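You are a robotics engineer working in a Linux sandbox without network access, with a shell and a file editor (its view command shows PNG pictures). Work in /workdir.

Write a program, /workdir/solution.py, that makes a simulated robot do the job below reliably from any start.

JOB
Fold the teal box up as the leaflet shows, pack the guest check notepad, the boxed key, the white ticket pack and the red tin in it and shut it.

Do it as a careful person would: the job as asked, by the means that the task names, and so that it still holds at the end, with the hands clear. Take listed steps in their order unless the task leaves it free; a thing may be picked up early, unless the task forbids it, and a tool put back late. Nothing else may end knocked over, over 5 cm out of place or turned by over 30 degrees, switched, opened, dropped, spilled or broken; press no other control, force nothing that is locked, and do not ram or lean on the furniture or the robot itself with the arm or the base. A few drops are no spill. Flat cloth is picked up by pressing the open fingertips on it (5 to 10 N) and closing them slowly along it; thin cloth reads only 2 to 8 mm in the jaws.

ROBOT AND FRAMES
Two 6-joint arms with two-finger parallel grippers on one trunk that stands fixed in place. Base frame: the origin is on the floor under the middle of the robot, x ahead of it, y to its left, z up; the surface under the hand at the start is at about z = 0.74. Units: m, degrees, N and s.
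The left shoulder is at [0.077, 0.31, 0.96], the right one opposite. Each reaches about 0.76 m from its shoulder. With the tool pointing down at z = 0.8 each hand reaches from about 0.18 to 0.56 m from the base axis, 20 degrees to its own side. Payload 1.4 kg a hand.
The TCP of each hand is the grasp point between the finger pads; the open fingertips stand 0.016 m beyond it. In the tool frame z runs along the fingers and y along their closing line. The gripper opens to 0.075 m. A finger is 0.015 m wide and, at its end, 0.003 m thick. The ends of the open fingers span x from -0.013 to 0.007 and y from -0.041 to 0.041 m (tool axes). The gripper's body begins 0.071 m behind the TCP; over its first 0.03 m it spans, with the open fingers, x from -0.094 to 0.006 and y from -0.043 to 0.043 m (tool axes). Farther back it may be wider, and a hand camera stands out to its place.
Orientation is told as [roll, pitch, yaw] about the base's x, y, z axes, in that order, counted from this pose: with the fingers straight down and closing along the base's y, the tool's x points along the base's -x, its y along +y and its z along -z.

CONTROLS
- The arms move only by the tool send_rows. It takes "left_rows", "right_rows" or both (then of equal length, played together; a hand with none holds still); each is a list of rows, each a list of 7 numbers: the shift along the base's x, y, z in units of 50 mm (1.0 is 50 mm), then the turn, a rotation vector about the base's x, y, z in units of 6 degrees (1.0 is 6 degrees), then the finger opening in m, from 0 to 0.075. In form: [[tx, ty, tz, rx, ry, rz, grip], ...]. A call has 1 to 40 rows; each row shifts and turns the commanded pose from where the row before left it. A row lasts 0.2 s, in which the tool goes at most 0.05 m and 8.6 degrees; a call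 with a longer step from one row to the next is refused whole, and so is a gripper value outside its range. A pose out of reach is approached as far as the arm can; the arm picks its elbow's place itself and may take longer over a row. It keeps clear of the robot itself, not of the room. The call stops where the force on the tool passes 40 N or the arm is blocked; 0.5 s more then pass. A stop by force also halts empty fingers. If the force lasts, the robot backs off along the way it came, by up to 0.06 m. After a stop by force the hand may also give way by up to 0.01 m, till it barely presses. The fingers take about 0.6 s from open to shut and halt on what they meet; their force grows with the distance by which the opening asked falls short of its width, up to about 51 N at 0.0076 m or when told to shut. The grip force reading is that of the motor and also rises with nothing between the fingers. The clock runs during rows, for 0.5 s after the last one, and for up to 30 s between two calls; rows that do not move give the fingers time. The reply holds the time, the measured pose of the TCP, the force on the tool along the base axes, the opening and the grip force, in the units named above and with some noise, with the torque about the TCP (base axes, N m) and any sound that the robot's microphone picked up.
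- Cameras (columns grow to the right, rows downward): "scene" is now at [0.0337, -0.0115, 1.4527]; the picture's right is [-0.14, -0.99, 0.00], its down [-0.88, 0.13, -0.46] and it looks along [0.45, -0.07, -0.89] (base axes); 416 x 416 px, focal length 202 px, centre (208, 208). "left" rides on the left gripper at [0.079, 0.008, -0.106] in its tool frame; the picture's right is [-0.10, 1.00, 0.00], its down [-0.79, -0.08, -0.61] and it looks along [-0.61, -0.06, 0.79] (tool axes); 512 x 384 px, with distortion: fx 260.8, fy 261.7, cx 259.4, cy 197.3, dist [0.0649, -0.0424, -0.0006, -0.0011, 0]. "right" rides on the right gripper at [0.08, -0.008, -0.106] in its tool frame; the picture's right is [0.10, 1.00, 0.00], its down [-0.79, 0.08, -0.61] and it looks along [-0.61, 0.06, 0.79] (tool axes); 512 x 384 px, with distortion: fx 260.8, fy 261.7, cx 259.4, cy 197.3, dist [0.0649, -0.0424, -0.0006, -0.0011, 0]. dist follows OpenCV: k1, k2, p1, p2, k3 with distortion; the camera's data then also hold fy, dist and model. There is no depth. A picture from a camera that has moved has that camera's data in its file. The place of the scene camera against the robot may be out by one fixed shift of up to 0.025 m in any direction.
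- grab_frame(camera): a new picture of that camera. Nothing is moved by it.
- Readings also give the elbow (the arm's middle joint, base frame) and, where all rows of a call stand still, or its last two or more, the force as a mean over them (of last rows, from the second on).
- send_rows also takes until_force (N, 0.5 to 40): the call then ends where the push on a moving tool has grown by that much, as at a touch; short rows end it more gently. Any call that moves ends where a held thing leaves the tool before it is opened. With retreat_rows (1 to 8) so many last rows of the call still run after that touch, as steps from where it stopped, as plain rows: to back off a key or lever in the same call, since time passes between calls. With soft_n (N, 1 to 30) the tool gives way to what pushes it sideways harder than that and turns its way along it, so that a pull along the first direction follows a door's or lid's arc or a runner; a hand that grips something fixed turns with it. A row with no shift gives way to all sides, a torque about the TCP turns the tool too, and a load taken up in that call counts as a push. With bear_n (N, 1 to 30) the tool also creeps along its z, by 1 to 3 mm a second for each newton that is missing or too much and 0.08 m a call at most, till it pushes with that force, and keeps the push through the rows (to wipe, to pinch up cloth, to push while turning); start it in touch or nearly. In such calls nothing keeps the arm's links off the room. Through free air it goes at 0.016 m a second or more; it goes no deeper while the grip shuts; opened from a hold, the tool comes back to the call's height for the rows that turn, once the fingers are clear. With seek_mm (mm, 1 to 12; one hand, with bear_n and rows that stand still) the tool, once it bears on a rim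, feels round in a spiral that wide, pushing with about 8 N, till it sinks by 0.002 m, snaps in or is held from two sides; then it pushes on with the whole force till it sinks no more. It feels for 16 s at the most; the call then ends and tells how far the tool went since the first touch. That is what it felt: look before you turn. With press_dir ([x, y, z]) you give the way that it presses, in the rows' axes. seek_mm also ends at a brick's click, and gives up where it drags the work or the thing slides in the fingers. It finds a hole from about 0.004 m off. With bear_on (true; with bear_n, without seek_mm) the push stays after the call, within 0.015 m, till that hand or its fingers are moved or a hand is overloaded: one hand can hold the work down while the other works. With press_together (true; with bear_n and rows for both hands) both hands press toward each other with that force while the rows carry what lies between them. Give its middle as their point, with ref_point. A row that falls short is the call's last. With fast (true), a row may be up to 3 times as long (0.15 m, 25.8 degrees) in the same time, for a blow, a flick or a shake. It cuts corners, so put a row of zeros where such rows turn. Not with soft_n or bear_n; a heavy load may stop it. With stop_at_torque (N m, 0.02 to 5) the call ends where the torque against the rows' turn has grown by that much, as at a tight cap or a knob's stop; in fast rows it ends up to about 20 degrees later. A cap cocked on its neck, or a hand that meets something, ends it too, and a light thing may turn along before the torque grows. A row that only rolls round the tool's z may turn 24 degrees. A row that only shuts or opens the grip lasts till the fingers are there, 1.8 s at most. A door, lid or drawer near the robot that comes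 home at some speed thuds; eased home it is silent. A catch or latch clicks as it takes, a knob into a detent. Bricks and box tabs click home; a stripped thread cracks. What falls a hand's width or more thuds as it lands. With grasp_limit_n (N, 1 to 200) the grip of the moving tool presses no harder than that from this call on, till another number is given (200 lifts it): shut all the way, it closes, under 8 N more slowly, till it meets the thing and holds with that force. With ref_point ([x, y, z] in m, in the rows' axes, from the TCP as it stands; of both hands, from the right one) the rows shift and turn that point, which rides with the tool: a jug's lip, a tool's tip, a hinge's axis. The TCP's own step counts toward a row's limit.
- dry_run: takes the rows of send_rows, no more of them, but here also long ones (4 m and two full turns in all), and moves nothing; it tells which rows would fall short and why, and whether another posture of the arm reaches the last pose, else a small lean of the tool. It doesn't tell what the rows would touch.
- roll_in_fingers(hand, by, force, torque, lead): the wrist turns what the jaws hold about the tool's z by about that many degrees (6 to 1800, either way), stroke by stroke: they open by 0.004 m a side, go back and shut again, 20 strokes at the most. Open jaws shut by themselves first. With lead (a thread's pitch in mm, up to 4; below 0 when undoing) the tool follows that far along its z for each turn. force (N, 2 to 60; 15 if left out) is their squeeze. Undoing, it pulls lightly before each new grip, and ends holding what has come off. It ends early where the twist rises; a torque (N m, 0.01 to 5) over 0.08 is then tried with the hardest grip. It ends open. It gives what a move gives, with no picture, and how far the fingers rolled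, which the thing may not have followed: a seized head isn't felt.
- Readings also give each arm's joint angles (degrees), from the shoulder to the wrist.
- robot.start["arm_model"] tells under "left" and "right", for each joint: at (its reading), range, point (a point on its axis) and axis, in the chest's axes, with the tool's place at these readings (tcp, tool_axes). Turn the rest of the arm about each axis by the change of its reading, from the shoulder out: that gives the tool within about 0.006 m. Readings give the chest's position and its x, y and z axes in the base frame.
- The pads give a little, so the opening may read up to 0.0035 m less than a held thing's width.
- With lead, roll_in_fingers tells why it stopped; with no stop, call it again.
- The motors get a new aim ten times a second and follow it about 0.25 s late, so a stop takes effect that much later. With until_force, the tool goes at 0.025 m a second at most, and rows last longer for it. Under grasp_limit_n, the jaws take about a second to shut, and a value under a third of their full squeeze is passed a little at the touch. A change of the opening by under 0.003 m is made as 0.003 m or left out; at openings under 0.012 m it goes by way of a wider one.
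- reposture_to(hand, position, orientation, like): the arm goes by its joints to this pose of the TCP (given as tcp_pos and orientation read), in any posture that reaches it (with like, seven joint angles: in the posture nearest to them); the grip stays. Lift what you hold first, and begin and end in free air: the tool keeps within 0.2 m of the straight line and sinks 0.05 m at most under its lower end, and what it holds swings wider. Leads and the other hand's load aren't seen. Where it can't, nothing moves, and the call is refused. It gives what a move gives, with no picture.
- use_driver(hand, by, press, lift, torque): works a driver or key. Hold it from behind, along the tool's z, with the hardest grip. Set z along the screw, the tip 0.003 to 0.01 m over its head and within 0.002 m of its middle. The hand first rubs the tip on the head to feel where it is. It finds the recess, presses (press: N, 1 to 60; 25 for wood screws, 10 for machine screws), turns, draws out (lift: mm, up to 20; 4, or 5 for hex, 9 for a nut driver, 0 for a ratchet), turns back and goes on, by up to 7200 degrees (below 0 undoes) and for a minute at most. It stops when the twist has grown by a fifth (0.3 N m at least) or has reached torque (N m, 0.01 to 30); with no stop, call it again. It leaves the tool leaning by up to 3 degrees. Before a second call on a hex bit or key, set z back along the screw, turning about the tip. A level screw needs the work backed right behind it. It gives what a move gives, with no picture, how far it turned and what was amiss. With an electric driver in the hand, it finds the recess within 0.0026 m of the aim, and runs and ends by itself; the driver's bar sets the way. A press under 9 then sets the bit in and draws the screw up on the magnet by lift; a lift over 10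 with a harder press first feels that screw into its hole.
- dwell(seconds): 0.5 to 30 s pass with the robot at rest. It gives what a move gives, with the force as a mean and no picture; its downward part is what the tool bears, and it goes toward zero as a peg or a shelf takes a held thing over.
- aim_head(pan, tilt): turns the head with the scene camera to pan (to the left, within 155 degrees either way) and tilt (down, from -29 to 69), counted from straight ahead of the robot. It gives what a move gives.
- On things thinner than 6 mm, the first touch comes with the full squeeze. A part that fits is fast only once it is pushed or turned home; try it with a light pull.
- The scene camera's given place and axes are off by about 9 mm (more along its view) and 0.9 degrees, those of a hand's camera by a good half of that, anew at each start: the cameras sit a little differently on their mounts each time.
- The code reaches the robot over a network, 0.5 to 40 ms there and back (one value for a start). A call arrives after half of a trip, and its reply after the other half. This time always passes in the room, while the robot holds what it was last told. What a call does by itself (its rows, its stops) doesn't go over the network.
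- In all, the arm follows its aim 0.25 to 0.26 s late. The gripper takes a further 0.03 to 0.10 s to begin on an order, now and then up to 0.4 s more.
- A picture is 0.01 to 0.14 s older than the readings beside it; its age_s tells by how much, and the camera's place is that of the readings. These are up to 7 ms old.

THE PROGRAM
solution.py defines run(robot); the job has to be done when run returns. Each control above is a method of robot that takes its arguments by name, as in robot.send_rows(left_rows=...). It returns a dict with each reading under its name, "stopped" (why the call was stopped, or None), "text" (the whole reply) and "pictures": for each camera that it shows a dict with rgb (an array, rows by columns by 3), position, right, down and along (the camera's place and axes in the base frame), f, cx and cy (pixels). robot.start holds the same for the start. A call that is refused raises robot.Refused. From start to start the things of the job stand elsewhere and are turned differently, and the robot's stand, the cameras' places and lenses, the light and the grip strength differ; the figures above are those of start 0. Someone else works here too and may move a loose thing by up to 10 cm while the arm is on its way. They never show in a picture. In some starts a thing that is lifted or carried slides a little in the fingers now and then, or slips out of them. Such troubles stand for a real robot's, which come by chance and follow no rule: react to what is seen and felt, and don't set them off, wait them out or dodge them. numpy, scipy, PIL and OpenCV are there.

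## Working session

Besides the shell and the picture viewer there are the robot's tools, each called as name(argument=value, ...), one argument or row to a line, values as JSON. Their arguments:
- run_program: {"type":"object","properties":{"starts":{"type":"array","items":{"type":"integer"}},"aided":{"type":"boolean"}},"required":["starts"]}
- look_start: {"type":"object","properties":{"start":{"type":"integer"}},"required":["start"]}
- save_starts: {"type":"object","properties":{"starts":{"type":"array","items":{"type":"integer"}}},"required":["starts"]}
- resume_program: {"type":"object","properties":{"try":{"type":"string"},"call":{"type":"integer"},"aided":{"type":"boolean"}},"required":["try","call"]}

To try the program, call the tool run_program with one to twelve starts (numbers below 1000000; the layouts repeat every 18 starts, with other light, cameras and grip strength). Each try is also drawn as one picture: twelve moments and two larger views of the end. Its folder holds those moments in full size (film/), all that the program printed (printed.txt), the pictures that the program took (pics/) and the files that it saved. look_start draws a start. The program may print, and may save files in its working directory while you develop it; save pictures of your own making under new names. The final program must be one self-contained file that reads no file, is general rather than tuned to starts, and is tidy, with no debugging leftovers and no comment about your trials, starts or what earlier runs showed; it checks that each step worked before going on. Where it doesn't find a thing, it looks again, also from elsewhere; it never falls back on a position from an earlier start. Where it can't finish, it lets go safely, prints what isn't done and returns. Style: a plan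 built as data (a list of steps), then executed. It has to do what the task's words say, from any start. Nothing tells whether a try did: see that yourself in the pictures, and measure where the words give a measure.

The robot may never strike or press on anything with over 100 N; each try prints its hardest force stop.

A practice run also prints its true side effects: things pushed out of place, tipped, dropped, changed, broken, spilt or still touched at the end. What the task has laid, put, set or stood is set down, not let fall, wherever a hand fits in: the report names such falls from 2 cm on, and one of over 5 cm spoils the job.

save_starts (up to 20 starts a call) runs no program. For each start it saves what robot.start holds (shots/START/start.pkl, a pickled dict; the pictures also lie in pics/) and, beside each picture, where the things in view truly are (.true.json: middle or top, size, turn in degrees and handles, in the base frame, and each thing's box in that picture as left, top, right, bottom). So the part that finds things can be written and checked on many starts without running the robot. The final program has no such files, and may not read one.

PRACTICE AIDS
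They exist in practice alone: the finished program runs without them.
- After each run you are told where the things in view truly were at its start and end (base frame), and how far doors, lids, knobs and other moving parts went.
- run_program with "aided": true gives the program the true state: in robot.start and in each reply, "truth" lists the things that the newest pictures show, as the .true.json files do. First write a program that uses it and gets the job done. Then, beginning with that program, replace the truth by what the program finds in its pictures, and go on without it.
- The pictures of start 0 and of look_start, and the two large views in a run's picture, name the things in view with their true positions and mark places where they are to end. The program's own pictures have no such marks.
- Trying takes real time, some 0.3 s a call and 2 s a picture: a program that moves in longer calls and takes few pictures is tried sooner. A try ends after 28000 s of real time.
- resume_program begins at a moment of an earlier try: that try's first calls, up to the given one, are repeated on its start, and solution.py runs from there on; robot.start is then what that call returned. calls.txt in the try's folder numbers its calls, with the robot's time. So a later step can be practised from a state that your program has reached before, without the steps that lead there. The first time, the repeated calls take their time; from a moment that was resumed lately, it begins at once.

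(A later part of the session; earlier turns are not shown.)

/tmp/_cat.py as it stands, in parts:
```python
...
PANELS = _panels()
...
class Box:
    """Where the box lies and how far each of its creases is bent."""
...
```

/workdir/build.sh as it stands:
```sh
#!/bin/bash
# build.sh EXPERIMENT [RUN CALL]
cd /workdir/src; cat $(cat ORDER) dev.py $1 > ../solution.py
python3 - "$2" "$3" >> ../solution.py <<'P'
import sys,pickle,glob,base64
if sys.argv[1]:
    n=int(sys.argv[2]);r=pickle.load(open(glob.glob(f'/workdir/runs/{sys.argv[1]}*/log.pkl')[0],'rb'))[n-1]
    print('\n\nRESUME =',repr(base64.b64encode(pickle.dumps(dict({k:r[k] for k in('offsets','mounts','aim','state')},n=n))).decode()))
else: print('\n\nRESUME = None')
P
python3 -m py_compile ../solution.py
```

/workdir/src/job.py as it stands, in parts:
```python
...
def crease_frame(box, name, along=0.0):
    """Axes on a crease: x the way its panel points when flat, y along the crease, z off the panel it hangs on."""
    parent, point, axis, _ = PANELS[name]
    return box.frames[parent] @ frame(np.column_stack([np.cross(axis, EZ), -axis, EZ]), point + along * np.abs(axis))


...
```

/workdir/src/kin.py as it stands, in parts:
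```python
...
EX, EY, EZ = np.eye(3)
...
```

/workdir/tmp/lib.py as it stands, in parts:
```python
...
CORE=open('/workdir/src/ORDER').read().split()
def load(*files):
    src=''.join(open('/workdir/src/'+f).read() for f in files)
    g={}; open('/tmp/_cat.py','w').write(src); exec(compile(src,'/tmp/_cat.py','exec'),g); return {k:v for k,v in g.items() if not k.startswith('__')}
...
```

```bash
cd /workdir && cat src/kin.py src/body.py src/cam.py src/box.py
```

```text
import functools
import itertools

import numpy as np
import cv2
from scipy import ndimage
from scipy.optimize import least_squares
from scipy.spatial import ConvexHull
from scipy.spatial.transform import Rotation as Rot

HANDS = ('left', 'right')
SIDE = {'left': 1.0, 'right': -1.0}
DOWN = np.diag([-1.0, 1.0, -1.0])
EX, EY, EZ = np.eye(3)


def unit(v):
    v = np.asarray(v, float)
    return v / np.linalg.norm(v)


def rot(axis, deg):
    return Rot.from_rotvec(unit(axis) * np.radians(deg)).as_matrix()


def frame(R=None, p=(0, 0, 0)):
    T = np.eye(4)
    if R is not None:
        T[:3, :3] = R
    T[:3, 3] = p
    return T


def inv(T):
    return frame(T[:3, :3].T, -T[:3, :3].T @ T[:3, 3])


def apply(T, pts):
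    return np.asarray(pts, float) @ T[:3, :3].T + T[:3, 3]


def about(axis, point, deg):
    R = rot(axis, deg)
    return frame(R, np.asarray(point) - R @ point)


def shifted(T, d):
    return frame(T[:3, :3], T[:3, 3] + d)


def turn_between(A, B):
    return np.degrees(Rot.from_matrix(B[:3, :3] @ A[:3, :3].T).as_rotvec())


def blend(A, B, s):
    R = Rot.from_rotvec(np.radians(turn_between(A, B)) * s).as_matrix() @ A[:3, :3]
    return frame(R, A[:3, 3] + s * (B[:3, 3] - A[:3, 3]))


def axes(z, x):
    """Tool axes with the fingers along z and the camera side toward x."""
    z = unit(z)
    x = unit(np.asarray(x, float) - z * np.dot(x, z))
    return np.column_stack([x, np.cross(z, x), z])


# Arm geometry with the joints, counted from the elbow-square posture, at zero.
UPPER, FORE, WRIST, TCP_FROM_WRIST = 0.264, np.array([0.245, 0.06]), 0.074, np.array([0.044, 0, 0.1663])
Q_ZERO = np.array([0, 0, 90, 90, 90, 0.0])
Q_RANGE = np.array([[-148, 173], [-88, 118], [2, 175], [-88, 88], [2, 178], [-118, 118.0]])


def joint_lines(hand):
    s = SIDE[hand]
    points = np.array([[.06, .3 * s, .92], [.08, .3 * s, .96], [.08, .3 * s, 1.224],
                       [.325, .3 * s, 1.284], [.325, .3 * s, 1.21], [.325, .3 * s, 1.21]])
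    return points, np.array([-s * EZ, EY, EY, EY, s * EX, s * EZ])


def link_frames(hand, q):
    T, out = np.eye(4), []
    for p, a, d in zip(*joint_lines(hand), np.asarray(q) - Q_ZERO):
        T = T @ about(a, p, d)
        out.append(T)
    return out


def forward(hand, q):
    return link_frames(hand, q)[-1] @ frame(DOWN, [.281, .3 * SIDE[hand], 1.0437])


def inverse(hand, T):
    """Joint angles for a tool pose and their least distance from a limit, in degrees."""
    s = SIDE[hand]
    w = T[:3, 3] - T[:3, :3] @ TCP_FROM_WRIST - [.06, .3 * s, .96]
    pan = np.arctan2(w[1], w[0])
    M = rot(EZ, -np.degrees(pan)) @ T[:3, :3] @ DOWN
    pitch, roll, spin = np.arctan2(M[0, 2], M[2, 2]), -np.arcsin(np.clip(M[1, 2], -1, 1)), np.arctan2(M[1, 0], M[1, 1])
    r = np.hypot(w[0], w[1]) - 0.02 + WRIST * np.sin(pitch)
    z = w[2] + WRIST * np.cos(pitch)
    d, fore = np.hypot(r, z), np.hypot(*FORE)
    over = max(d - (UPPER + fore), 0)
    c1 = np.clip((UPPER ** 2 + d * d - fore ** 2) / (2 * UPPER * d), -1, 1)
    c2 = np.clip((d * d - UPPER ** 2 - fore ** 2) / (2 * UPPER * fore), -1, 1)
    a2 = np.arctan2(r, z) - np.arccos(c1)
    a3 = np.arccos(c2) - np.arctan2(*FORE)
    q = np.degrees([-s * pan, a2, a3, pitch - a2 - a3, s * roll, s * spin]) + Q_ZERO
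    margin = min((q - Q_RANGE[:, 0]).min(), (Q_RANGE[:, 1] - q).min(), np.degrees(np.arccos(c2)) - 10)
    return q, margin - 1000 * over


def yaw_of(T):
    return np.degrees(np.arctan2(T[1, 0], T[0, 0]))


OPEN, TIP = 0.075, 0.016
STIFFNESS = np.array([80, 80, 80, 10, 10, 10.0])


def tip_pose(R, point, y=0.0):
    """The tool pose that has the end of the fingers, y off their middle, at a point."""
    return frame(R, np.asarray(point) - R @ np.array([0, y, TIP]))


def loaded(hand, T, force, y=0.0):
    """The pose to ask for so that the soft arm, standing at T, presses there with its fingertips."""
    q, point = inverse(hand, T)[0], apply(T, [0, y, TIP])
    torques = [np.dot(F[:3, :3] @ axis, np.cross(point - apply(F, hub), force))
               for F, hub, axis in zip(link_frames(hand, q), *joint_lines(hand))]
    return forward(hand, q + np.degrees(torques / STIFFNESS)) @ inv(forward(hand, q)) @ T


def joint_room(hand, T):
    """By about how many degrees a pose keeps within the arm's limits and off the robot's own trunk."""
    q, margin = inverse(hand, T)
    camera = apply(T, [.085, 0, -.115])[:2] - [.06, .3 * SIDE[hand]]
    return min(margin, 77 - q[0], 300 * (np.linalg.norm(camera) - .115))


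def block(xs, ys, zs):
    return np.array([[x, y, z] for x in xs for y in ys for z in zs])


def hand_parts(gap):
    """Corners of the convex parts of a hand, in its tool frame."""
    slices = [(.016, -.005, .003), (0, -.016, .0045), (-.025, -.041, .012), (-.05, -.062, .026), (-.069, -.062, .026)]
    fingers = [np.vstack([block((x, .007), (s * gap / 2, s * (gap / 2 + thick)), (z,)) for z, x, thick in pair])
               for s in (-1, 1) for pair in zip(slices, slices[1:])]
    return fingers + [block((-.094, .007), (-.045, .045), (-.069, -.10)), block((-.08, -.008), (-.036, .036), (-.10, -.2)),
                      block((-.01, .075), (-.012, .012), (-.11, -.135)), block((.062, .102), (-.03, .03), (-.095, -.135))]


def arm_parts(hand, q, gap):
    """Corners of the convex parts of a whole arm, in the base frame."""
    links, (points, _) = link_frames(hand, q), joint_lines(hand)
    shoulder, elbow, wrist, _, hub = (apply(links[j], points[j]) for j in (1, 2, 3, 4, 5))
    motor = apply(links[3], points[4] + [.07, 0, 0])
    ball = np.vstack([np.eye(3), -np.eye(3), block((-.6, .6), (-.6, .6), (-.6, .6))])
    rods = [np.vstack([a + ball * r, b + ball * r])
            for a, b, r in ((shoulder, elbow, .055), (elbow, wrist, .06), (wrist, hub, .05), (hub, motor, .045))]
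    return [apply(forward(hand, q), part) for part in hand_parts(gap)] + rods


HAND_CORNERS = np.vstack(hand_parts(OPEN))


@functools.lru_cache(None)
def hand_faces(gap):
    return [ConvexHull(part).equations for part in hand_parts(gap)]


def hand_clearance(T, gap, points):
    """About how far the hand keeps from a cloud of points."""
    P = apply(inv(T), points)
    P = P[np.linalg.norm(P - [0, 0, -.09], axis=1) < .17]
    return min((P @ E[:, :3].T + E[:, 3]).max(1).min() for E in hand_faces(round(gap, 3))) if len(P) else .03


TABLE = 0.74


class View:
    """A picture with its lens, the place of its camera and the pixels that the arms leave free."""

    def __init__(self, pic):
        self.rgb = np.ascontiguousarray(pic['rgb'])
        self.f = np.array([pic['f'], pic.get('fy') or pic['f']], float)
        self.c = np.array([pic['cx'], pic['cy']], float) - 0.5
        self.dist = np.zeros(5) if pic.get('dist') is None else np.array(pic['dist'], float)
        R = np.column_stack([pic['right'], pic['down'], pic['along']])
        self.T = frame(Rot.from_matrix(R).as_matrix(), pic['position'])
        self.free = np.zeros(self.rgb.shape[:2], np.uint8)
        self.free[2:-2, 2:-2] = 1
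        self.smooth = cv2.GaussianBlur(self.rgb.astype(np.float32), (0, 0), 0.7)
        r, g, b = np.moveaxis(self.smooth, 2, 0)
        self.teal = (g + b - 2 * r) / (r + g + b + 20)
        self.light = np.log(g + 10)

    def pixels(self, P):
        """Pixels of points given in the camera's own axes."""
        z = np.maximum(P[..., 2], 1e-3)
        x, y = np.clip(P[..., 0] / z, -30, 30), np.clip(P[..., 1] / z, -30, 30)
        k1, k2, p1, p2, k3 = self.dist
        r2 = np.minimum(x * x + y * y, 2.0)
        g = 1 + r2 * (k1 + r2 * (k2 + r2 * k3))
        u = np.stack([x * g + 2 * p1 * x * y + p2 * (r2 + 2 * x * x), y * g + p1 * (r2 + 2 * y * y) + 2 * p2 * x * y], -1)
        return np.where(P[..., 2:] > 1e-3, u * self.f + self.c, -1e4)

    def project(self, pts):
        return self.pixels(apply(inv(self.T), pts))

    def rays(self, uv):
        K = np.array([[self.f[0], 0, self.c[0]], [0, self.f[1], self.c[1]], [0, 0, 1]])
        xy = cv2.undistortPoints(np.asarray(uv, float).reshape(-1, 1, 2), K, self.dist).reshape(-1, 2)
        return np.column_stack([xy, np.ones(len(xy))]) @ self.T[:3, :3].T

    def on_plane(self, uv, z):
        d = self.rays(uv)
        return self.T[:3, 3] + d * ((z - self.T[2, 3]) / d[:, 2:])

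    def hide(self, parts, margin):
        """Marks the pixels that convex bodies cover as not free."""
        for part in parts:
            P = apply(inv(self.T), part)
            near, far = P[P[:, 2] <= .02], P[P[:, 2] > .02]
            if len(far):
                cuts = [a + (b - a) * (.02 - a[2]) / (b[2] - a[2]) for a in near for b in far]
                hull = cv2.convexHull(self.pixels(np.vstack([far, *cuts])).astype(np.int32))
                cv2.fillConvexPoly(self.free, hull, 0)
                cv2.polylines(self.free, [hull], True, 0, 2 * margin)


def sample(image, uv):
    uv = uv.astype(np.float32)
    return cv2.remap(image, uv[..., 0], uv[..., 1], cv2.INTER_LINEAR)


def grid(T, xs, ys):
    """Points of a frame's plane: rows along its x, columns along its y."""
    X, Y = np.meshgrid(xs, ys, indexing='ij')
    return apply(T, np.stack([X, Y, 0 * X], -1))


# The box, in its own frame: origin under the middle of the floor panel, y toward the lid, z up.
CARD = 0.002
HX, HY, WALL = 0.101, 0.0745, 0.055
EAR_Y, EAR_END = 0.0722, 0.1313
LID_Y, LID_END, LID_X = 0.1297, 0.2716, 0.0973
TOP_Y, INNER_Y, INNER_END = -0.1296, -0.134, -0.1873
WING_X, FLAP_END = 0.1455, 0.3195


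def _panels():
    """name: (parent, point on the crease, axis of the crease, outline as it lies flat)."""
    def strip(x0, y0, x1, y1):
        return [(-x0, y0), (x0, y0), (x1, y1), (-x1, y1)]
    P = {'floor': (None, (0, 0), EZ, strip(HX, -HY, HX, HY)),
         'front': ('floor', (0, -HY), -EX, strip(HX, -HY, HX, TOP_Y)),
         'top': ('front', (0, TOP_Y), -EX, strip(.099, TOP_Y, .099, INNER_Y)),
         'inner': ('top', (0, INNER_Y), -EX, strip(.0985, INNER_Y, .0955, INNER_END)),
         'back': ('floor', (0, HY), EX, strip(HX, HY, HX, LID_Y)),
         'lid': ('back', (0, LID_Y), EX, strip(LID_X, LID_Y, LID_X, LID_END)),
         'flap': ('lid', (0, LID_END), EX, strip(.094, LID_END, .081, FLAP_END))}
    wing = [(LID_X, .1335), (.1135, .1405), (.126, .1535), (.137, .170), (WING_X, .189), (WING_X, .2487), (LID_X, .2675)]
    ear = [(.1035, EAR_Y), (.1545, EAR_Y), (.1545, .113), (.144, EAR_END), (.1035, EAR_END)]
    for s, n in ((-1, '-'), (1, '+')):
        P['side' + n] = ('floor', (s * HX, 0), -s * EY, [(s * HX, -EAR_Y), (s * .156, -EAR_Y), (s * .156, EAR_Y), (s * HX, EAR_Y)])
        P['wing' + n] = ('lid', (s * LID_X, 0), -s * EY, [(s * x, y) for x, y in wing])
        for t, e in ((-1, 'front ear'), (1, 'back ear')):
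            P[e + n] = ('side' + n, (0, t * EAR_Y), t * EX, [(s * x, t * y) for x, y in ear])
    return {name: (parent, np.array([*point, CARD / 2]), axis, np.array(outline))
            for name, (parent, point, axis, outline) in P.items()}


PANELS = _panels()
NAMES = list(PANELS)


def carried_by(name):
    """The creases between a panel and the floor."""
    return [] if name == 'floor' else [name] + carried_by(PANELS[name][0])


def depth_inside(outline, xy):
    """How far points lie inside a convex outline; below zero outside it."""
    along = np.roll(outline, -1, 0) - outline
    inward = np.column_stack([-along[:, 1], along[:, 0]]) / np.linalg.norm(along, axis=1)[:, None]
    inward *= np.sign(np.dot(outline.mean(0) - outline[0], inward[0]))
    return (xy @ inward.T - (outline * inward).sum(1)).min(-1)


class Box:
    """Where the box lies and how far each of its creases is bent."""

    def __init__(self, T, angles=None):
        self.T = T
        self.angles = dict.fromkeys(NAMES[1:], 0.0) if angles is None else dict(angles)
        self.frames = {'floor': T}
        for name, (parent, point, axis, _) in list(PANELS.items())[1:]:
            self.frames[name] = self.frames[parent] @ about(axis, point, self.angles[name])

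    def bent(self, angles):
        return Box(self.T, {**self.angles, **angles})

    def at(self, T):
        return Box(T, self.angles)

    def corners(self, name):
        outline = PANELS[name][3]
        return apply(self.frames[name], np.column_stack([outline, np.full(len(outline), CARD / 2)]))

    def hides(self, eye, pts, slack=0.004):
        """Which points have card between them and the eye."""
        hidden = np.zeros(len(pts), bool)
        far = np.linalg.norm(pts - eye, axis=1)
        for name, F in self.frames.items():
            e, P = apply(inv(F), eye), apply(inv(F), pts)
            s = (CARD / 2 - e[2]) / (P[:, 2] - e[2] + 1e-12)
            hidden |= (s > 0) & ((1 - s) * far > slack) & (depth_inside(PANELS[name][3], e[:2] + s[:, None] * (P - e)[:, :2]) > 0)
        return hidden
```

```bash
cd /workdir && cat src/fit.py src/rig.py
```

```text
def _rim():
    """Points along the outlines of the panels: panel, place, outward normal, and whether it is a crease."""
    rows = []
    for k, (name, (_, _, _, outline)) in enumerate(PANELS.items()):
        for a, b in zip(outline, np.roll(outline, -1, 0)):
            count = int(np.linalg.norm(b - a) / .005)
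            normal = unit([b[1] - a[1], a[0] - b[0]])
            normal *= np.sign(np.dot(a - outline.mean(0), normal))
            for p in a + np.outer((np.arange(count) + .5) / max(count, 1), b - a):
                beyond = [n for n in NAMES if depth_inside(PANELS[n][3], p + normal * .0005) > 0]
                if not beyond or beyond[0] == PANELS[name][0]:
                    rows.append((k, [*p, 0], [*normal, 0], bool(beyond)))
    return [np.array(column) for column in zip(*rows)]


RIM_PANEL, RIM_POINT, RIM_NORMAL, RIM_CREASE = _rim()
RIM_MOVED = np.array([[n in carried_by(name) for n in NAMES[1:]] for name in NAMES])[RIM_PANEL]


def rim_in_view(view, box):
    """The rim points that the picture should show: number, place, pixel, outward direction in the picture."""
    F = np.array([box.frames[n] for n in NAMES])[RIM_PANEL]
    eye, up = view.T[:3, 3], F[:, :3, 2]
    face = np.sign(((eye - F[:, :3, 3]) * up).sum(1))[:, None]
    P = np.einsum('nij,nj->ni', F[:, :3, :3], RIM_POINT) + F[:, :3, 3] + up * (1 + face) * CARD / 2
    N = np.einsum('nij,nj->ni', F[:, :3, :3], RIM_NORMAL)
    uv = view.project(P)
    level = np.array([0] + [abs(box.angles[n]) < 12 for n in NAMES[1:]], bool)[RIM_PANEL]
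    k = np.flatnonzero((sample(view.free, uv[None])[0] > 0) & (~RIM_CREASE | (level & (face[:, 0] > 0))))
    k = k[~box.hides(eye, P[k])]
    P, N, up, face, uv = P[k], N[k], up[k], face[k], uv[k]
    along = view.project(P + .001 * np.cross(N, up)) - uv
    out = np.column_stack([-along[:, 1], along[:, 0]]) / (np.linalg.norm(along, axis=1)[:, None] + 1e-9)
    cut_shows = ((eye - P) * N).sum(1)[:, None] > 0
    out *= np.sign(((view.project(P + .001 * (N - .5 * cut_shows * face * up)) - uv) * out).sum(1))[:, None]
    return k, P, uv, out


def profiles(image, uv, out, steps):
    """The picture along short lines across an edge, averaged a little along it."""
    S = uv[:, None] + out[:, None] * steps[:, None]
    along = np.column_stack([-out[:, 1], out[:, 0]])[:, None]
    return np.mean([sample(image, S + k * along).astype(np.float32) for k in (-1.2, 0, 1.2)], 0)


def peaks(response, steps, reach):
    """For each line the offset of its best peak near the middle, and the peak's height."""
    inner = response[:, 1:-1]
    is_peak = (inner >= response[:, :-2]) & (inner >= response[:, 2:]) & (abs(steps[1:-1]) <= reach)
    j = (np.minimum(inner, 4) * is_peak * np.exp(-(steps[1:-1] / reach) ** 2)).argmax(1) + 1
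    n = np.arange(len(j))
    a, b, c = response[n, j - 1], response[n, j], response[n, j + 1]
    return steps[j] + .5 * np.clip(.5 * (a - c) / (a - 2 * b + c - 1e-9), -.5, .5), b * is_peak[n, j - 1]


def rim_offsets(view, k, uv, out, reach):
    """By how many pixels the picture's edges lie outside the model's, and which were found."""
    steps = np.arange(-reach - 4, reach + 4.1, .5)
    teal, light, free = (profiles(image, uv, out, steps) for image in (view.teal, view.light, view.free))
    cut = -ndimage.gaussian_filter1d(teal, 2, order=1) / .012 * (ndimage.maximum_filter1d(teal, 11) > .22)
    crease = ndimage.gaussian_filter1d(light, 2.5, order=2) / .0012 * (ndimage.minimum_filter1d(teal, 13) > .15)
    response = np.where(RIM_CREASE[k, None], crease * (reach <= 5), cut) * (ndimage.minimum_filter1d(free, 7) > .9)
    offset, height = peaks(response, steps, reach)
    return offset, height > 1


def twist(x):
    return frame(Rot.from_rotvec(x[3:6]).as_matrix(), x[:3])


def untwist(T):
    return np.r_[T[:3, 3], Rot.from_matrix(T[:3, :3]).as_rotvec()]


def rim_slopes(view, box, k, P, uv, out):
    """How the rim points move across their edges with the box's pose and with each crease."""
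    G = np.stack([((view.project(P + 1e-4 * e) - uv) * out).sum(1) / 1e-4 for e in np.eye(3)], 1)
    R = box.T[:3, :3]
    bends = [(np.cross(box.frames[n][:3, :3] @ PANELS[n][2], P - apply(box.frames[n], PANELS[n][1])) * G).sum(1) for n in NAMES[1:]]
    return np.hstack([G @ R, np.cross(P - box.T[:3, 3], G) @ R, np.column_stack(bends) * RIM_MOVED[k]])


def fit_box(views, start, pose_sigma, angle_sigma, reaches):
    """Draws the model onto the edges in the pictures. Gives it, the share of its rim that was met, and the information."""
    sigma = np.r_[pose_sigma[:3], np.radians(pose_sigma[3:]), np.radians([angle_sigma.get(n, .01) for n in NAMES[1:]])]
    x, box, share, info = np.zeros(len(sigma)), start, 0.0, np.zeros((len(sigma),) * 2)
    for reach in reaches:
        slopes, offsets, expected = [], [], 0
        for view in views:
            k, P, uv, out = rim_in_view(view, box)
            if len(k) > 3:
                offset, found = rim_offsets(view, k, uv, out, reach)
                slopes.append(rim_slopes(view, box, k, P, uv, out)[found])
                offsets.append(offset[found])
                expected += np.sum(~RIM_CREASE[k] | found)
        if not slopes:
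            return start, 0.0, 0 * info
        J, r, step = np.vstack(slopes), np.concatenate(offsets), 0 * x
        for scale in np.maximum(reach * np.array([.5, .3, .2, .15]), .5):
            weight = 1 / (scale ** 2 + (r - J @ step) ** 2) ** 2 * scale ** 2 / 4
            info = J.T @ (J * weight[:, None])
            step = np.linalg.solve(info + np.diag(sigma ** -2), J.T @ (weight * r) - x / sigma ** 2)
        x += step
        box = Box(start.T @ twist(x), {n: start.angles[n] + d for n, d in zip(NAMES[1:], np.degrees(x[6:]))})
        share = np.sum(abs(r - J @ step) < 1.2) / max(expected, 40)
    return box, share, info


def place_by_outline(view, box, turns, span, cell=0.004):
    """Lays the box's outline over the teal patch in the picture, as both fall on the table."""
    n, m = int((span + .42) / cell), int(.42 / cell)
    middle, eye = np.array([*box.T[:2, 3], TABLE + CARD]), view.T[:3, 3]
    steps = np.arange(-n, n + 1) * cell
    uv = view.project(grid(frame(None, middle), steps, steps))
    votes = np.clip((sample(view.teal, uv) - .2) * 10, -1, 1) * sample(view.free, uv)
    best = (-np.inf, box)
    for turn in turns:
        turned = box.at(about(EZ, middle, turn) @ box.T)
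        shape = np.zeros((2 * m + 1,) * 2, np.uint8)
        for name in NAMES:
            P = turned.corners(name) - eye
            P = eye + P * (middle[2] - eye[2]) / np.minimum(P[:, 2:], -.02) - middle
            cv2.fillConvexPoly(shape, np.round((P[:, 1::-1] / cell + m) * 8).astype(np.int32), 1, shift=3)
        match = cv2.matchTemplate(votes.astype(np.float32), shape.astype(np.float32), cv2.TM_CCORR)
        i, j = np.unravel_index(match.argmax(), match.shape)
        score = match[i, j] * cell ** 2
        if score > best[0]:
            best = (score, box.at(shifted(turned.T, np.array([i + m - n, j + m - n, 0]) * cell)))
    return best[1], best[0]


class Failed(Exception):
    """A step that did not come off."""


class Rig:
    """The two arms and the cameras. Its poses are real ones: the motors' readings put right by the calibration."""

    def __init__(self, robot):
        self.robot = robot
        self.reply = robot.start
        self.offsets = {h: np.zeros(6) for h in HANDS}
        self.mounts = {camera: np.eye(4) for camera in (*HANDS, 'scene')}
        self.aim = {h: self.read_pose(h) for h in HANDS}
        self.grip = {h: float(np.clip(self.gap(h), 0, OPEN)) for h in HANDS}

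    def call(self, control, **arguments):
        try:
            self.reply = {**self.reply, 'stopped': None, **getattr(self.robot, control)(**arguments)}
        except self.robot.Refused as refusal:
            raise Failed(f'{control} was refused: {refusal}') from None
        return self.reply

    def gap(self, hand):
        return self.reply[hand + '_finger_gap']

    def force(self, hand):
        return np.array(self.reply[hand + '_contact_force'])

    def read_pose(self, hand):
        R = Rot.from_euler('xyz', self.reply[hand + '_orientation'], degrees=True).as_matrix()
        return frame(R @ DOWN, self.reply[hand + '_tcp_pos'])

    def to_real(self, hand, T):
        return forward(hand, inverse(hand, T)[0] + self.offsets[hand])

    def to_motor(self, hand, T):
        q = inverse(hand, T)[0]
        return forward(hand, q - self.offsets[hand]) @ inv(forward(hand, q)) @ T

    def pose(self, hand):
        return self.to_real(hand, self.read_pose(hand))

    def target(self, hand):
        return self.to_real(hand, self.aim[hand])

    def joints(self, hand):
        return inverse(hand, self.pose(hand))[0]

    def move(self, paths, grip=None, step=0.04, turn=7.0, rest=0, **options):
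        """Takes the hands through lists of poses, in step with each other. Tells whether they got to the end."""
        self.grip.update(grip or {})
        paths = {**{h: [] for h in grip or {}}, **paths}
        count = max(max(map(len, paths.values())), 1)
        legs = {h: [self.aim[h]] + [self.to_motor(h, T) for T in path] for h, path in paths.items()}
        legs = {h: way + way[-1:] * (count + 1 - len(way)) for h, way in legs.items()}
        poses = {h: [self.aim[h]] for h in paths}
        for i in range(count):
            pieces = max(max(np.linalg.norm(way[i + 1][:3, 3] - way[i][:3, 3]) / step,
                             np.linalg.norm(turn_between(way[i], way[i + 1])) / turn, 1) for way in legs.values())
            pieces = int(np.ceil(pieces - 1e-6))
            for h, way in legs.items():
                poses[h] += [blend(way[i], way[i + 1], (j + 1) / pieces) for j in range(pieces)]
        rows = {h + '_rows': [[*((b[:3, 3] - a[:3, 3]) / .05).tolist(), *(turn_between(a, b) / 6).tolist(), float(self.grip[h])]
                              for a, b in zip(way, way[1:])] + [[0.0] * 6 + [float(self.grip[h])]] * rest
                for h, way in poses.items()}
        for first in range(0, max(map(len, rows.values())), 40):
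            reply = self.call('send_rows', **{name: r[first:first + 40] for name, r in rows.items()}, **options)
            if reply['stopped'] or 'out of reach' in reply['text']:
                self.aim.update({h: self.read_pose(h) for h in paths})
                return False
        self.aim.update({h: way[-1] for h, way in poses.items()})
        return True

    def route(self, hand, T, height):
        """A way through free air: straight up to a height, over by the joints, straight down."""
        ends = [self.target(hand), T]
        for k, end in enumerate(list(ends)):
            for part in (1, .75, .5, .25, 0):
                ends[k] = shifted(end, EZ * part * max(height - end[2, 3], 0))
                if inverse(hand, ends[k])[1] > 1:
                    break
        a, b = (inverse(hand, end)[0] for end in ends)
        count = int(max(np.abs(b - a).max() / 7, np.linalg.norm(ends[1][:3, 3] - ends[0][:3, 3]) / .035)) + 1
        over = [forward(hand, a + (b - a) * s) for s in np.linspace(0, 1, count + 1)]
        lowest = min(end[2, 3] for end in ends)
        return [shifted(P, EZ * max(lowest - P[2, 3], 0)) for P in over] + [T]

    def travel(self, targets, height=TABLE + .13, **options):
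        if not self.move({h: self.route(h, T, height) for h, T in targets.items()}, step=.048, turn=8.4, **options):
            raise Failed(f"an arm was stopped on its way: {self.reply['stopped'] or 'out of reach'}")

    def park_pose(self, hand):
        return frame(rot(EZ, 30 * SIDE[hand]) @ DOWN, [.24, .45 * SIDE[hand], 1.0])

    def park(self, *hands):
        self.travel({h: self.park_pose(h) for h in hands})

    def look(self, camera):
        view = View(self.call('grab_frame', camera=camera)['pictures'][camera])
        view.camera, view.told = camera, view.T
        view.tool = self.read_pose(camera) if camera in HANDS else None
        view.T = self.camera_pose(view)
        for hand in HANDS:
            view.hide(arm_parts(hand, self.joints(hand), self.gap(hand)), 4 if camera == 'scene' else 7)
        return view

    def camera_pose(self, view):
        if view.tool is None:
            return view.told @ self.mounts['scene']
        return self.to_real(view.camera, view.tool) @ inv(view.tool) @ view.told @ self.mounts[view.camera]
```

```bash
cd /workdir && cat src/calib.py src/job.py src/dev.py src/e9.py tmp/lib.py
```

```text
# Leans of the hand (outward, sideways, about itself) from which it looks at the flat box to learn its own errors.
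SURVEY = {'right': [(0, 0, 0), (-22, 0, -85), (10, 35, -30), (-25, -30, 25), (28, -20, 70), (0, 10, 100), (-12, -40, -50)],
          'left': [(0, 0, 0), (-15, 10, 60), (25, 30, 20), (5, -30, -25), (35, -10, -45), (10, 0, -85), (-10, 20, -20)]}


def leaning(hand, point, outward, sideways, spin):
    """Tool axes for a hand near a point, counted from the plane of its arm."""
    pan = np.degrees(np.arctan2(point[1] - .3 * SIDE[hand], point[0] - .06))
    return rot(EZ, pan) @ rot(EY, -outward) @ rot(EX, sideways) @ rot(EZ, spin) @ DOWN


def survey_pose(hand, box, lean, lens):
    """A pose with that lean from which the hand's camera sees much of the box's outline, widely spread."""
    rim = apply(box.T, RIM_POINT[~RIM_CREASE])
    mount = inv(lens.tool) @ lens.told
    options = []
    for point in block(np.arange(.24, .56, .04), np.arange(-.5, .25, .05), (TABLE + .13, TABLE + .19)):
        T = frame(leaning(hand, point, *lean), point)
        if joint_room(hand, T) > 8 and apply(T, HAND_CORNERS)[:, 0].max() < rim[:, 0].max():
            P = apply(inv(T @ mount), rim)
            uv = lens.pixels(P)
            seen = sample(lens.free, uv[None])[0] > 0
            if seen.sum() > 30:
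                options.append((np.sum(seen / np.linalg.norm(P, axis=1)) * np.linalg.det(np.cov(uv[seen].T)) ** .5, T))
    return max(options, key=lambda option: option[0])[1] if options else None


def finger_ends(hand):
    """The points of the open fingers that the hand's camera sees as their ends."""
    return block((.0035,), np.array([-1, 1]) * (OPEN / 2 + .0021) - .001 * SIDE[hand], (.014,))


def finger_pixels(views):
    """The ends of what stays dark in all of a hand's pictures."""
    view, pixels = views[0], []
    light = np.percentile([v.smooth[..., 1] for v in views], 60, axis=0)
    for u, v in np.round(view.pixels(apply(inv(view.told) @ view.tool, finger_ends(view.camera)))).astype(int):
        patch = cv2.resize(light[v - 35:v + 35, u - 30:u + 30], None, fx=4, fy=4, interpolation=cv2.INTER_CUBIC)
        labels, _ = ndimage.label(patch < np.mean(np.percentile(patch, (3, 60))))
        rows, columns = np.nonzero(labels == np.bincount(labels[-1], minlength=2)[1:].argmax() + 1)
        end = rows < rows.min() + 20
        pixels.append([u - 30 + (columns[end].mean() - 1.5) / 4, v - 35 + (rows[end].mean() - 1.5) / 4])
    return np.array(pixels)


def sighting(view, box, turns, span):
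    """The flat box as one picture has it: its pose in the camera's axes and a weight, or None."""
    rough, _ = place_by_outline(view, box, turns, span)
    reaches = (6, 4, 3, 3, 2, 2) if view.camera == 'scene' else (20, 14, 10, 7, 5, 4, 3, 3)
    found, share, info = fit_box([view], rough, (.03, .03, .03, 4, 4, 5), {}, reaches)
    if share < .55:
        return None
    unexplained = np.diag(np.r_[[.001] * 3, [.0035] * 3] ** 2)
    spread = np.linalg.inv(info[:6, :6] + np.eye(6)) + unexplained
    return view, inv(view.T) @ found.T, np.linalg.cholesky(np.linalg.inv(spread)).T


def solve_calibration(rig, sightings, fingers, box):
    """Sets the joint offsets and camera mounts that make all sightings agree, and gives the box's place."""
    sigma = np.r_[[1.2, 1.2, 1.2, 3, 3, 3] * 2, [.005, .005, .007, .007, .007, .007] * 2,
                  [.02, .02, .02, .012, .012, .012], .2, .2, 30, .002]
    start = frame(rot(EZ, yaw_of(box.T)), [*box.T[:2, 3], TABLE])

    def adopt(u):
        p = u * sigma
        rig.offsets = {'left': p[:6], 'right': p[6:12]}
        rig.mounts = {'left': twist(p[12:18]), 'right': twist(p[18:24]), 'scene': twist(p[24:30])}
        return start @ frame(rot(EZ, p[32]), [p[30], p[31], p[33]])

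    def misfit(u):
        T = adopt(u)
        errors = [W @ untwist(inv(rig.camera_pose(view) @ seen) @ T) for view, seen, W in sightings]
        errors += [(view.pixels(apply(inv(view.told @ rig.mounts[view.camera]) @ view.tool, finger_ends(view.camera))) - uv).ravel()
                   for view, uv in fingers]
        return np.concatenate([e / (1 + e @ e / 40) ** .25 for e in errors] + [u])

    return box.at(adopt(least_squares(misfit, np.zeros(len(sigma)), ftol=1e-4).x))


def calibrate(rig):
    """Finds the flat box and uses it as the target that shows the errors of the arms and cameras."""
    rig.travel({h: rig.park_pose(h) for h in HANDS}, grip=dict.fromkeys(HANDS, OPEN))
    rig.call('aim_head', pan=-10, tilt=60)
    first = sighting(rig.look('scene'), Box(frame(None, [.42, -.15, TABLE])), range(0, 360, 4), .35)
    if first is None:
        raise Failed('the flat box was not found')
    sightings, fingers = [first], []
    box = Box(first[0].T @ first[1])
    for hand in ('right', 'left'):
        views = [rig.look(hand)]
        for lean in SURVEY[hand]:
            T = survey_pose(hand, box, lean, views[0])
            if T is not None:
                rig.travel({hand: T}, rest=2)
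                views.append(rig.look(hand))
                seen = sighting(views[-1], box, range(-12, 13, 3), .06)
                if seen is not None:
                    sightings.append(seen)
                    box = solve_calibration(rig, sightings, fingers, box)
        fingers.append((views[0], finger_pixels(views)))
        rig.park(hand)
    return solve_calibration(rig, sightings, fingers, box)


SPAN = {'side': WALL, 'wing': WING_X - LID_X, 'flap': FLAP_END - LID_END, 'top': TOP_Y - INNER_END}


def crease_frame(box, name, along=0.0):
    """Axes on a crease: x the way its panel points when flat, y along the crease, z off the panel it hangs on."""
    parent, point, axis, _ = PANELS[name]
    return box.frames[parent] @ frame(np.column_stack([np.cross(axis, EZ), -axis, EZ]), point + along * np.abs(axis))


def on_crease(K, lean, slant, flip):
    """Tool axes with the jaws closing across a crease: leaning in over it, slanting along it, the camera to either end."""
    return K[:3, :3] @ rot(EY, -lean) @ rot(EX, slant) @ axes(-EZ, flip * EY)


class Job:
    def __init__(self, rig):
        self.rig = rig
        self.box = None

    def obstacles(self, without=()):
        keep = [k for k, name in enumerate(NAMES) if name not in without]
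        F = np.array([self.box.frames[n] for n in NAMES])[RIM_PANEL]
        P = np.einsum('nij,nj->ni', F[:, :3, :3], RIM_POINT) + F[:, :3, 3]
        return P[np.isin(RIM_PANEL, keep) & (P[:, 2] > TABLE + .012)]

    def room(self, hand, poses, gap, obstacles):
        joints = min(joint_room(hand, T) for T in poses)
        if joints < 0:
            return joints - 100
        body = np.vstack(hand_parts(gap)[8:])
        return min(joints, *(1000 * min(hand_clearance(T, gap, obstacles), apply(T, body)[:, 2].min() - TABLE - .018) for T in poses))

    def choose(self, what, options):
        """options: (room, awkwardness, value)."""
        room, _, value = max(options, key=lambda o: min(o[0], 10) - o[1])
        print('  choose', what, round(room, 1), value if not isinstance(value, np.ndarray) else '')
        if room < 0:
            raise Failed(f'no hand gets at {what}')
        return value

    def observe(self, *cameras, unsure=None):
        views = [self.rig.look(camera) for camera in cameras]
        sigma = {**{n: 4 if abs(a) > 3 else .5 for n, a in self.box.angles.items()}, **(unsure or {})}
        box = self.box
        if 'scene' in cameras:
            box, _ = place_by_outline(views[cameras.index('scene')], box, range(-12, 13, 3), .05)
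        self.box, share, _ = fit_box(views, box, (.015, .015, .0015, .4, .4, 5), sigma, (20, 14, 10, 7, 5, 4, 3, 3))
        return share

    def fold_flap(self, name, places, hands=HANDS, top=40, hold=8):
        rig, length = self.rig, SPAN[name.rstrip('+-')]
        inside = OPEN - length - .007
        others = self.obstacles([n for n in NAMES if name in carried_by(n)])

        def pose(K, lean, gap, slant, flip, x=-inside, z=CARD / 2):
            return tip_pose(on_crease(K, lean, slant, flip), apply(K, [x, 0, z]), -flip * gap / 2)

        def options():
            for hand, along, slant, flip in itertools.product(hands, places, (0, -15, 15, -30, 30), (1, -1)):
                K = crease_frame(self.box, name, along)
                poses = [pose(K, 0, OPEN, slant, flip), pose(K, top, .06, slant, flip), pose(K, 0, OPEN, slant, flip, z=.07)]
                yield self.room(hand, poses, OPEN, others), abs(slant) / 10 + 10 * abs(along - places[0]), (hand, along, slant, flip)

        hand, along, slant, flip = self.choose(name, options())
        rig.travel({hand: pose(crease_frame(self.box, name, along), 0, OPEN, slant, flip, z=.08)}, grip={hand: OPEN}, rest=2)
        self.observe(hand, 'scene')
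        K = crease_frame(self.box, name, along)

        def pressing(lean, gap, force=16, x=-inside):
            return loaded(hand, pose(K, lean, gap, slant, flip, x), -force * EZ, -flip * gap / 2)

        rig.move({hand: [pose(K, 0, OPEN, slant, flip, z=.012)]}, step=.03, rest=1)
        for stroke in range(7):
            rig.move({hand: [pressing(-2, OPEN)]}, step=.015, rest=1)
            rig.move({hand: [pressing(-2, OPEN - .008)]}, grip={hand: 0}, grasp_limit_n=12, rest=4)
            gap = rig.gap(hand)
            self.trace(hand, K, flip, f'{name} {stroke} pinch')
            for lean in (top / 2, top):
                rig.move({hand: [pressing(a, gap) for a in np.linspace(lean - top / 2, lean, 4)[1:]]}, turn=4, rest=1)
                gap = rig.gap(hand)
                self.trace(hand, K, flip, f'{name} {stroke} lean {lean}')
            if gap < .012:
                break
            rig.move({hand: [pressing(top, OPEN, 10)]}, grip={hand: OPEN})
            rig.move({hand: [pressing(a, OPEN, 10) for a in np.linspace(top, 0, 4)[1:]]})
        rig.move({hand: [pressing(top, 0, 5, -.002)]}, grip={hand: 0}, grasp_limit_n=40, step=.01, rest=2)
        rig.call('dwell', seconds=hold)
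        self.trace(hand, K, flip, f'{name} held')
        rig.move({hand: [pressing(a, 0, 3, -.002) for a in np.linspace(top, -5, 4)[1:]]})
        rig.move({hand: [pose(K, -5, .05, slant, flip, -.018, .012)]}, grip={hand: .05}, rest=2)
        rig.move({hand: [pose(K, 0, .05, slant, flip, -.018, .11)]}, rest=2)
        self.box = self.box.bent({name: 76})
        self.observe(hand, 'scene', unsure={name: 20})


import pickle, time, traceback, sys
LOG = []
TRUE = {}
np.set_printoptions(precision=3, suppress=True, linewidth=200)
TN = {'front': 'front wall', 'top': 'wall top', 'inner': 'inner wall', 'back': 'back wall', 'lid': 'lid', 'flap': 'lid flap'}
for _n, _w in (('-', 'left'), ('+', 'right')):
    TN.update({'side' + _n: _w + ' side', 'wing' + _n: _w + ' lid wing', 'front ear' + _n: _w + ' front ear', 'back ear' + _n: _w + ' back ear'})
_call = Rig.call


def _logged(self, control, **kw):
    r = _call(self, control, **kw)
    if control == 'grab_frame':
        for t in r.get('truth') or []:
            TRUE[t['name']] = t
    rec = {k: v for k, v in r.items() if k not in ('pictures', 'truth')}
    if control == 'grab_frame':
        rec['pictures'] = {kw['camera']: r['pictures'][kw['camera']]}
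        rec['truth'] = r.get('truth')
        rec['true'] = dict(TRUE)
    f = sys._getframe(1)
    stack = []
    while f and len(stack) < 6:
        stack.append(f.f_code.co_name)
        f = f.f_back
    rec.update(control=control, args=kw, aim={h: self.aim[h].copy() for h in HANDS}, offsets=dict(self.offsets), mounts=dict(self.mounts), stack=stack)
    LOG.append(rec)
    if control == 'send_rows' and (r['stopped'] or 'out of reach' in r['text']) and 'until_force' not in kw:
        print('  !', len(LOG), stack[1:4], r['stopped'], [l[:150] for l in r['text'].split('\n') if 'reach' in l or 'meet' in l])
    for l in r['text'].split('\n'):
        if control != 'grab_frame' and any(w in l.lower() for w in ('click', 'thud', 'sound', 'heard', 'crack')):
            print('  sound', len(LOG), l[:150])
    return r


Rig.call = _logged


def true_box():
    b = TRUE['teal box']
    return Box(frame(rot(EZ, b['yaw']), [*b['centre'][:2], TABLE]), {n: TRUE.get('teal box ' + t, {}).get('now', 0.0) for n, t in TN.items()})


def run(robot):
    rig = Rig(robot)
    try:
        main(rig)
    except Exception:
        traceback.print_exc(file=sys.stdout)
    finally:
        pickle.dump(LOG, open('log.pkl', 'wb'))


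JOB = [None]
_observe = Job.observe


def _obs(self, *a, **kw):
    before = self.box
    share = _observe(self, *a, **kw)
    t = true_box()
    if not hasattr(self, 'shift'):
        self.shift = self.box.T @ inv(t.T)
    e = untwist(inv(self.shift @ t.T) @ self.box.T) * [1000, 1000, 1000, 57.3, 57.3, 57.3]
    print(f'  see #{len(LOG)}', self.box.T[:2, 3], round(yaw_of(self.box.T), 1), 'share', round(share, 2), 'err', e.round(1), {n: (round(a), round(t.angles[n])) for n, a in self.box.angles.items() if abs(a) > 3 or abs(t.angles[n]) > 3})
    LOG[-1].update(guess=(before.T, before.angles), seen=(self.box.T, self.box.angles), observe=(a, kw), shift=self.shift)
    if USE_TRUE_ANGLES:
        if abs(e[:2]).max() > 6:
            self.box = self.box.at(self.shift @ t.T)
        self.box = self.box.bent(t.angles)
    LOG[-1]['state'] = snapshot(self)
    return share


def snapshot(job):
    return dict({k: v for k, v in vars(job).items() if k not in ('rig', 'box')}, box=(job.box.T, job.box.angles), grip=dict(job.rig.grip), true=dict(TRUE))


def _trace(self, hand, K, flip, tag):
    rig = self.rig
    g = rig.gap(hand)
    tips = apply(inv(K) @ rig.pose(hand), [[0, -flip * g / 2, TIP], [0, flip * g / 2, TIP]])[:, ::2] * 1000
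    F = K[:3, :3].T @ rig.force(hand)
    if TRACE:
        rig.call('grab_frame', camera=hand)
    t = true_box()
    print(f'   #{len(LOG)}', tag, 'tips', tips.ravel().round(), 'gap', round(g * 1000, 1), 'F', F.round(), *([{n: round(a) for n, a in t.angles.items() if abs(a) > 2}, TRUE['teal box']['centre']] if TRACE else []))


USE_TRUE_ANGLES = True
TRACE = True
Job.observe = _obs
Job.trace = _trace


def begin(rig):
    job = Job(rig)
    if RESUME:
        import base64
        r = pickle.loads(base64.b64decode(RESUME))
        rig.offsets, rig.mounts, rig.aim = r['offsets'], r['mounts'], r['aim']
        s = dict(r['state'])
        rig.grip = s.pop('grip')
        TRUE.update(s.pop('true'))
        job.box = Box(*s.pop('box'))
        vars(job).update(s)
        LOG.extend({'control': 'none', 'text': ''} for _ in range(r['n']))
    return job


def main(rig):
    job = begin(rig)
    if not RESUME:
        job.box = calibrate(rig)
        for h in HANDS:
            print(h, rig.offsets[h], untwist(rig.mounts[h]) * [1000, 1000, 1000, 57, 57, 57])
        job.observe('scene')
    job.fold_flap('side-', (0, -.03, .03))
    job.fold_flap('side+', (0, -.03, .03))
import sys,pickle,glob,os
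CORE=open('/workdir/src/ORDER').read().split()
def load(*files):
    src=''.join(open('/workdir/src/'+f).read() for f in files)
    g={}; open('/tmp/_cat.py','w').write(src); exec(compile(src,'/tmp/_cat.py','exec'),g); return {k:v for k,v in g.items() if not k.startswith('__')}
def log(run):
    return pickle.load(open(glob.glob(f'/workdir/runs/{run}*/log.pkl')[0],'rb'))
def replay(G,r,cal=None):
    """a Rig standing at a log record"""
    class R:
        start=r;Refused=KeyError
        def grab_frame(s,camera): return r
    rig=G['Rig'](R());c=cal or r
    rig.offsets=dict(c['offsets']);rig.mounts=dict(c['mounts'])
    return rig
def view_of(G,r,cal=None):
    return replay(G,r,cal).look(r['args']['camera'])
TN = {'front': 'front wall', 'top': 'wall top', 'inner': 'inner wall', 'back': 'back wall', 'lid': 'lid', 'flap': 'lid flap'}
for _n, _w in (('-', 'left'), ('+', 'right')):
    TN.update({'side' + _n: _w + ' side', 'wing' + _n: _w + ' lid wing', 'front ear' + _n: _w + ' front ear', 'back ear' + _n: _w + ' back ear'})
def tbox(G,r):
    T=r['true'];b=T['teal box']
    return G['Box'](G['frame'](G['rot'](G['EZ'],b['yaw']),[*b['centre'][:2],.74]),{n:T.get('teal box '+t,{}).get('now',0.) for n,t in TN.items()})
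def draw(G,v,box,sc=1.0,label=''):
    import cv2,numpy as np
    im=cv2.resize(v.rgb,None,fx=sc,fy=sc,interpolation=cv2.INTER_CUBIC)
    k,P,uv,out=G['rim_in_view'](v,box)
    if len(k):
        o,f=G['rim_offsets'](v,k,uv,out,3)
        for p,a,b in zip(uv,o,f): cv2.circle(im,tuple(int(x) for x in((p+.5)*sc-.5)*4),int(4*max(sc*.7,1)),(255,255,0) if b and abs(a)<1.2 else (255,0,0),-1,shift=2)
    cv2.putText(im,label,(3,14),0,.5,(255,0,255),2)
    return im
def sheet(ims,cols,out='/workdir/tmp/a.png'):
    import cv2,numpy as np
    H=max(i.shape[0] for i in ims);W=max(i.shape[1] for i in ims)
    ims=[cv2.copyMakeBorder(i,0,H-i.shape[0],0,W-i.shape[1],0) for i in ims]
    while len(ims)%cols: ims.append(ims[0]*0)
    cv2.imwrite(out,np.vstack([np.hstack(ims[i:i+cols]) for i in range(0,len(ims),cols)])[...,::-1])
```

View /workdir/start0/pics/000_scene.png

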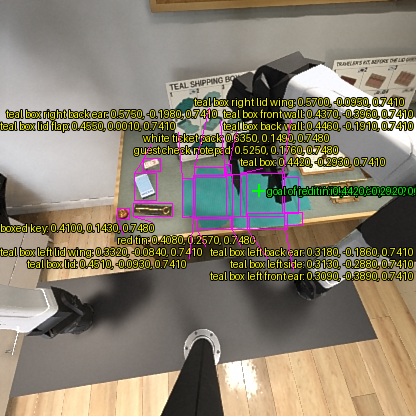

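```bash
cd /workdir && sed -i 's/np.column_stack(\[np.cross(axis, EZ), -axis, EZ\])/np.column_stack([np.cross(axis, EZ), axis, EZ])/' src/job.py && python3 - <<'P'
import sys; sys.path.insert(0,'tmp')
from lib import *
G=load(*CORE); globals().update(G)
b=Box(np.eye(4))
for n in ('side-','side+','front','flap','wing+','top'):
    parent, point, axis, o = PANELS[n]
    print(n, axis, np.cross(axis,EZ), np.cross(EZ,axis), o.mean(0)-point[:2], np.linalg.det(crease_frame(b,n)[:3,:3]))
P
ls runs/014_start0; tail -5 runs/014_start0/calls.txt; python3 -c "
import json;d=json.load(open('/workdir/shots/0/pics/000_scene.true.json'))
print(json.dumps(d)[:6000])" 2>/dev/null || ls shots/0 shots/0/*
```

```text
side- [0. 1. 0.] [1. 0. 0.] [-1.  0.  0.] [-0.0275  0.    ] 1.0
side+ [-0. -1. -0.] [-1.  0.  0.] [1. 0. 0.] [0.0275 0.    ] 1.0
front [-1. -0. -0.] [0. 1. 0.] [ 0. -1.  0.] [ 0.      -0.02755] 1.0
flap [1. 0. 0.] [ 0. -1.  0.] [0. 1. 0.] [0.      0.02395] 1.0
wing+ [-0. -1. -0.] [-1.  0.  0.] [1. 0. 0.] [0.02585714 0.1861    ] 1.0
top [-1. -0. -0.] [0. 1. 0.] [ 0. -1.  0.] [ 0.     -0.0022] 1.0
calls.txt
film
film.png
log.pkl
pics
printed.txt
solution.py
32 61.7 s grab_frame
33 65.8 s send_rows
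34 65.8 s grab_frame
35 70.8 s send_rows
36 71.5 s grab_frame
{"time_s": 0.0, "things": [{"name": "teal box", "centre": [0.442, -0.293, 0.741], "size": [0.202, 0.149, 0.002], "yaw": -3.0, "tilt": 0, "foot_top_z": [0.74, 0.742], "box": [240, 173, 284, 216]}, {"name": "guest check notepad", "centre": [0.525, 0.176, 0.748], "size": [0.054, 0.108, 0.016], "yaw": 109.0, "tilt": 0, "foot_top_z": [0.74, 0.756], "box": [134, 173, 156, 200]}, {"name": "teal box inside", "top": [0.442, -0.292, 0.742], "size": [0.176, 0.116], "yaw": -3.0}, {"name": "boxed key", "centre": [0.41, 0.143, 0.748], "size": [0.146, 0.038, 0.016], "yaw": -101.0, "tilt": 0, "foot_top_z": [0.74, 0.756], "box": [133, 203, 172, 216]}, {"name": "white ticket pack", "centre": [0.635, 0.149, 0.748], "size": [0.032, 0.064, 0.016], "yaw": 20.0, "tilt": 0, "foot_top_z": [0.74, 0.756], "box": [143, 158, 160, 171]}, {"name": "red tin", "centre": [0.408, 0.257, 0.748], "size": [0.04, 0.04, 0.016], "yaw": 173.0, "tilt": 0, "foot_top_z": [0.74, 0.756], "box": [117, 208, 129, 219]}, {"name": "teal box left back ear", "centre": [0.318, -0.186, 0.741], "handles": [[0.33, -0.164, 0.741]], "moves": "turns", "axis": [1.0, -0.05, 0.0], "pivot": [0.316, -0.215, 0.741], "now": 0.0, "shut_open": [90.0, 0.0], "box": [232, 216, 249, 229]}, {"name": "teal box left lid wing", "centre": [0.332, -0.084, 0.741], "handles": [[0.314, -0.069, 0.741]], "moves": "turns", "axis": [0.05, 1.0, 0.0], "pivot": [0.354, -0.088, 0.741], "now": 0.0, "shut_open": [90.0, 0.0], "box": [197, 216, 231, 229]}, {"name": "teal box left side", "centre": [0.313, -0.288, 0.741], "moves": "turns", "axis": [0.05, 1.0, 0.0], "pivot": [0.341, -0.289, 0.741], "now": 0.0, "shut_open": [90.0, 0.0], "box": [247, 213, 287, 229]}, {"name": "teal box back wall", "centre":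 [0.446, -0.191, 0.741], "moves": "turns", "axis": [1.0, -0.05, 0.0], "pivot": [0.445, -0.219, 0.741], "now": -0.0, "shut_open": [90.0, 0.0], "box": [226, 174, 246, 216]}, {"name": "teal box lid", "centre": [0.451, -0.093, 0.741], "moves": "turns", "axis": [1.0, -0.05, 0.0], "pivot": [0.448, -0.164, 0.741], "now": 0.0, "shut_open": [90.0, 0.0], "box": [193, 175, 232, 218]}, {"name": "teal box left front ear", "centre": [0.309, -0.389, 0.741], "handles": [[0.319, -0.412, 0.741]], "moves": "turns", "axis": [-1.0, 0.05, 0.0], "pivot": [0.31, -0.36, 0.741], "now": -0.0, "shut_open": [90.0, 0.0], "box": [284, 212, 302, 225]}, {"name": "teal box lid flap", "centre": [0.455, 0.001, 0.741], "handles": [[0.456, 0.018, 0.741]], "moves": "turns", "axis": [1.0, -0.05, 0.0], "pivot": [0.454, -0.022, 0.741], "now": -0.0, "shut_open": [90.0, 0.0], "box": [182, 178, 195, 217]}, {"name": "teal box front wall", "centre": [0.437, -0.396, 0.741], "moves": "turns", "axis": [-1.0, 0.05, 0.0], "pivot": [0.438, -0.368, 0.741], "now": -0.0, "shut_open": [90.0, 0.0], "box": [282, 177, 298, 213]}, {"name": "teal box right back ear", "centre": [0.575, -0.198, 0.741], "handles": [[0.571, -0.175, 0.741]], "moves": "turns", "axis": [1.0, -0.05, 0.0], "pivot": [0.574, -0.227, 0.741], "now": 0.0, "shut_open": [90.0, 0.0], "box": [224, 164, 231, 174]}, {"name": "teal box right lid wing", "centre": [0.57, -0.095, 0.741], "handles": [[0.589, -0.082, 0.741]], "moves": "turns", "axis": [-0.05, -1.0, 0.0], "pivot": [0.548, -0.097, 0.741], "now": 0.0, "shut_open": [90.0, 0.0], "box": [194, 167, 225, 177]}]}
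```

```bash
cd /workdir && sed -i 's/np.column_stack(\[np.cross(axis, EZ), axis, EZ\])/np.column_stack([np.cross(EZ, axis), -axis, EZ])/' src/job.py && grep -n "cross(EZ" src/job.py && ./build.sh e9.py 014 36
```

```text
9:    return box.frames[parent] @ frame(np.column_stack([np.cross(EZ, axis), -axis, EZ]), point + along * np.abs(axis))
```

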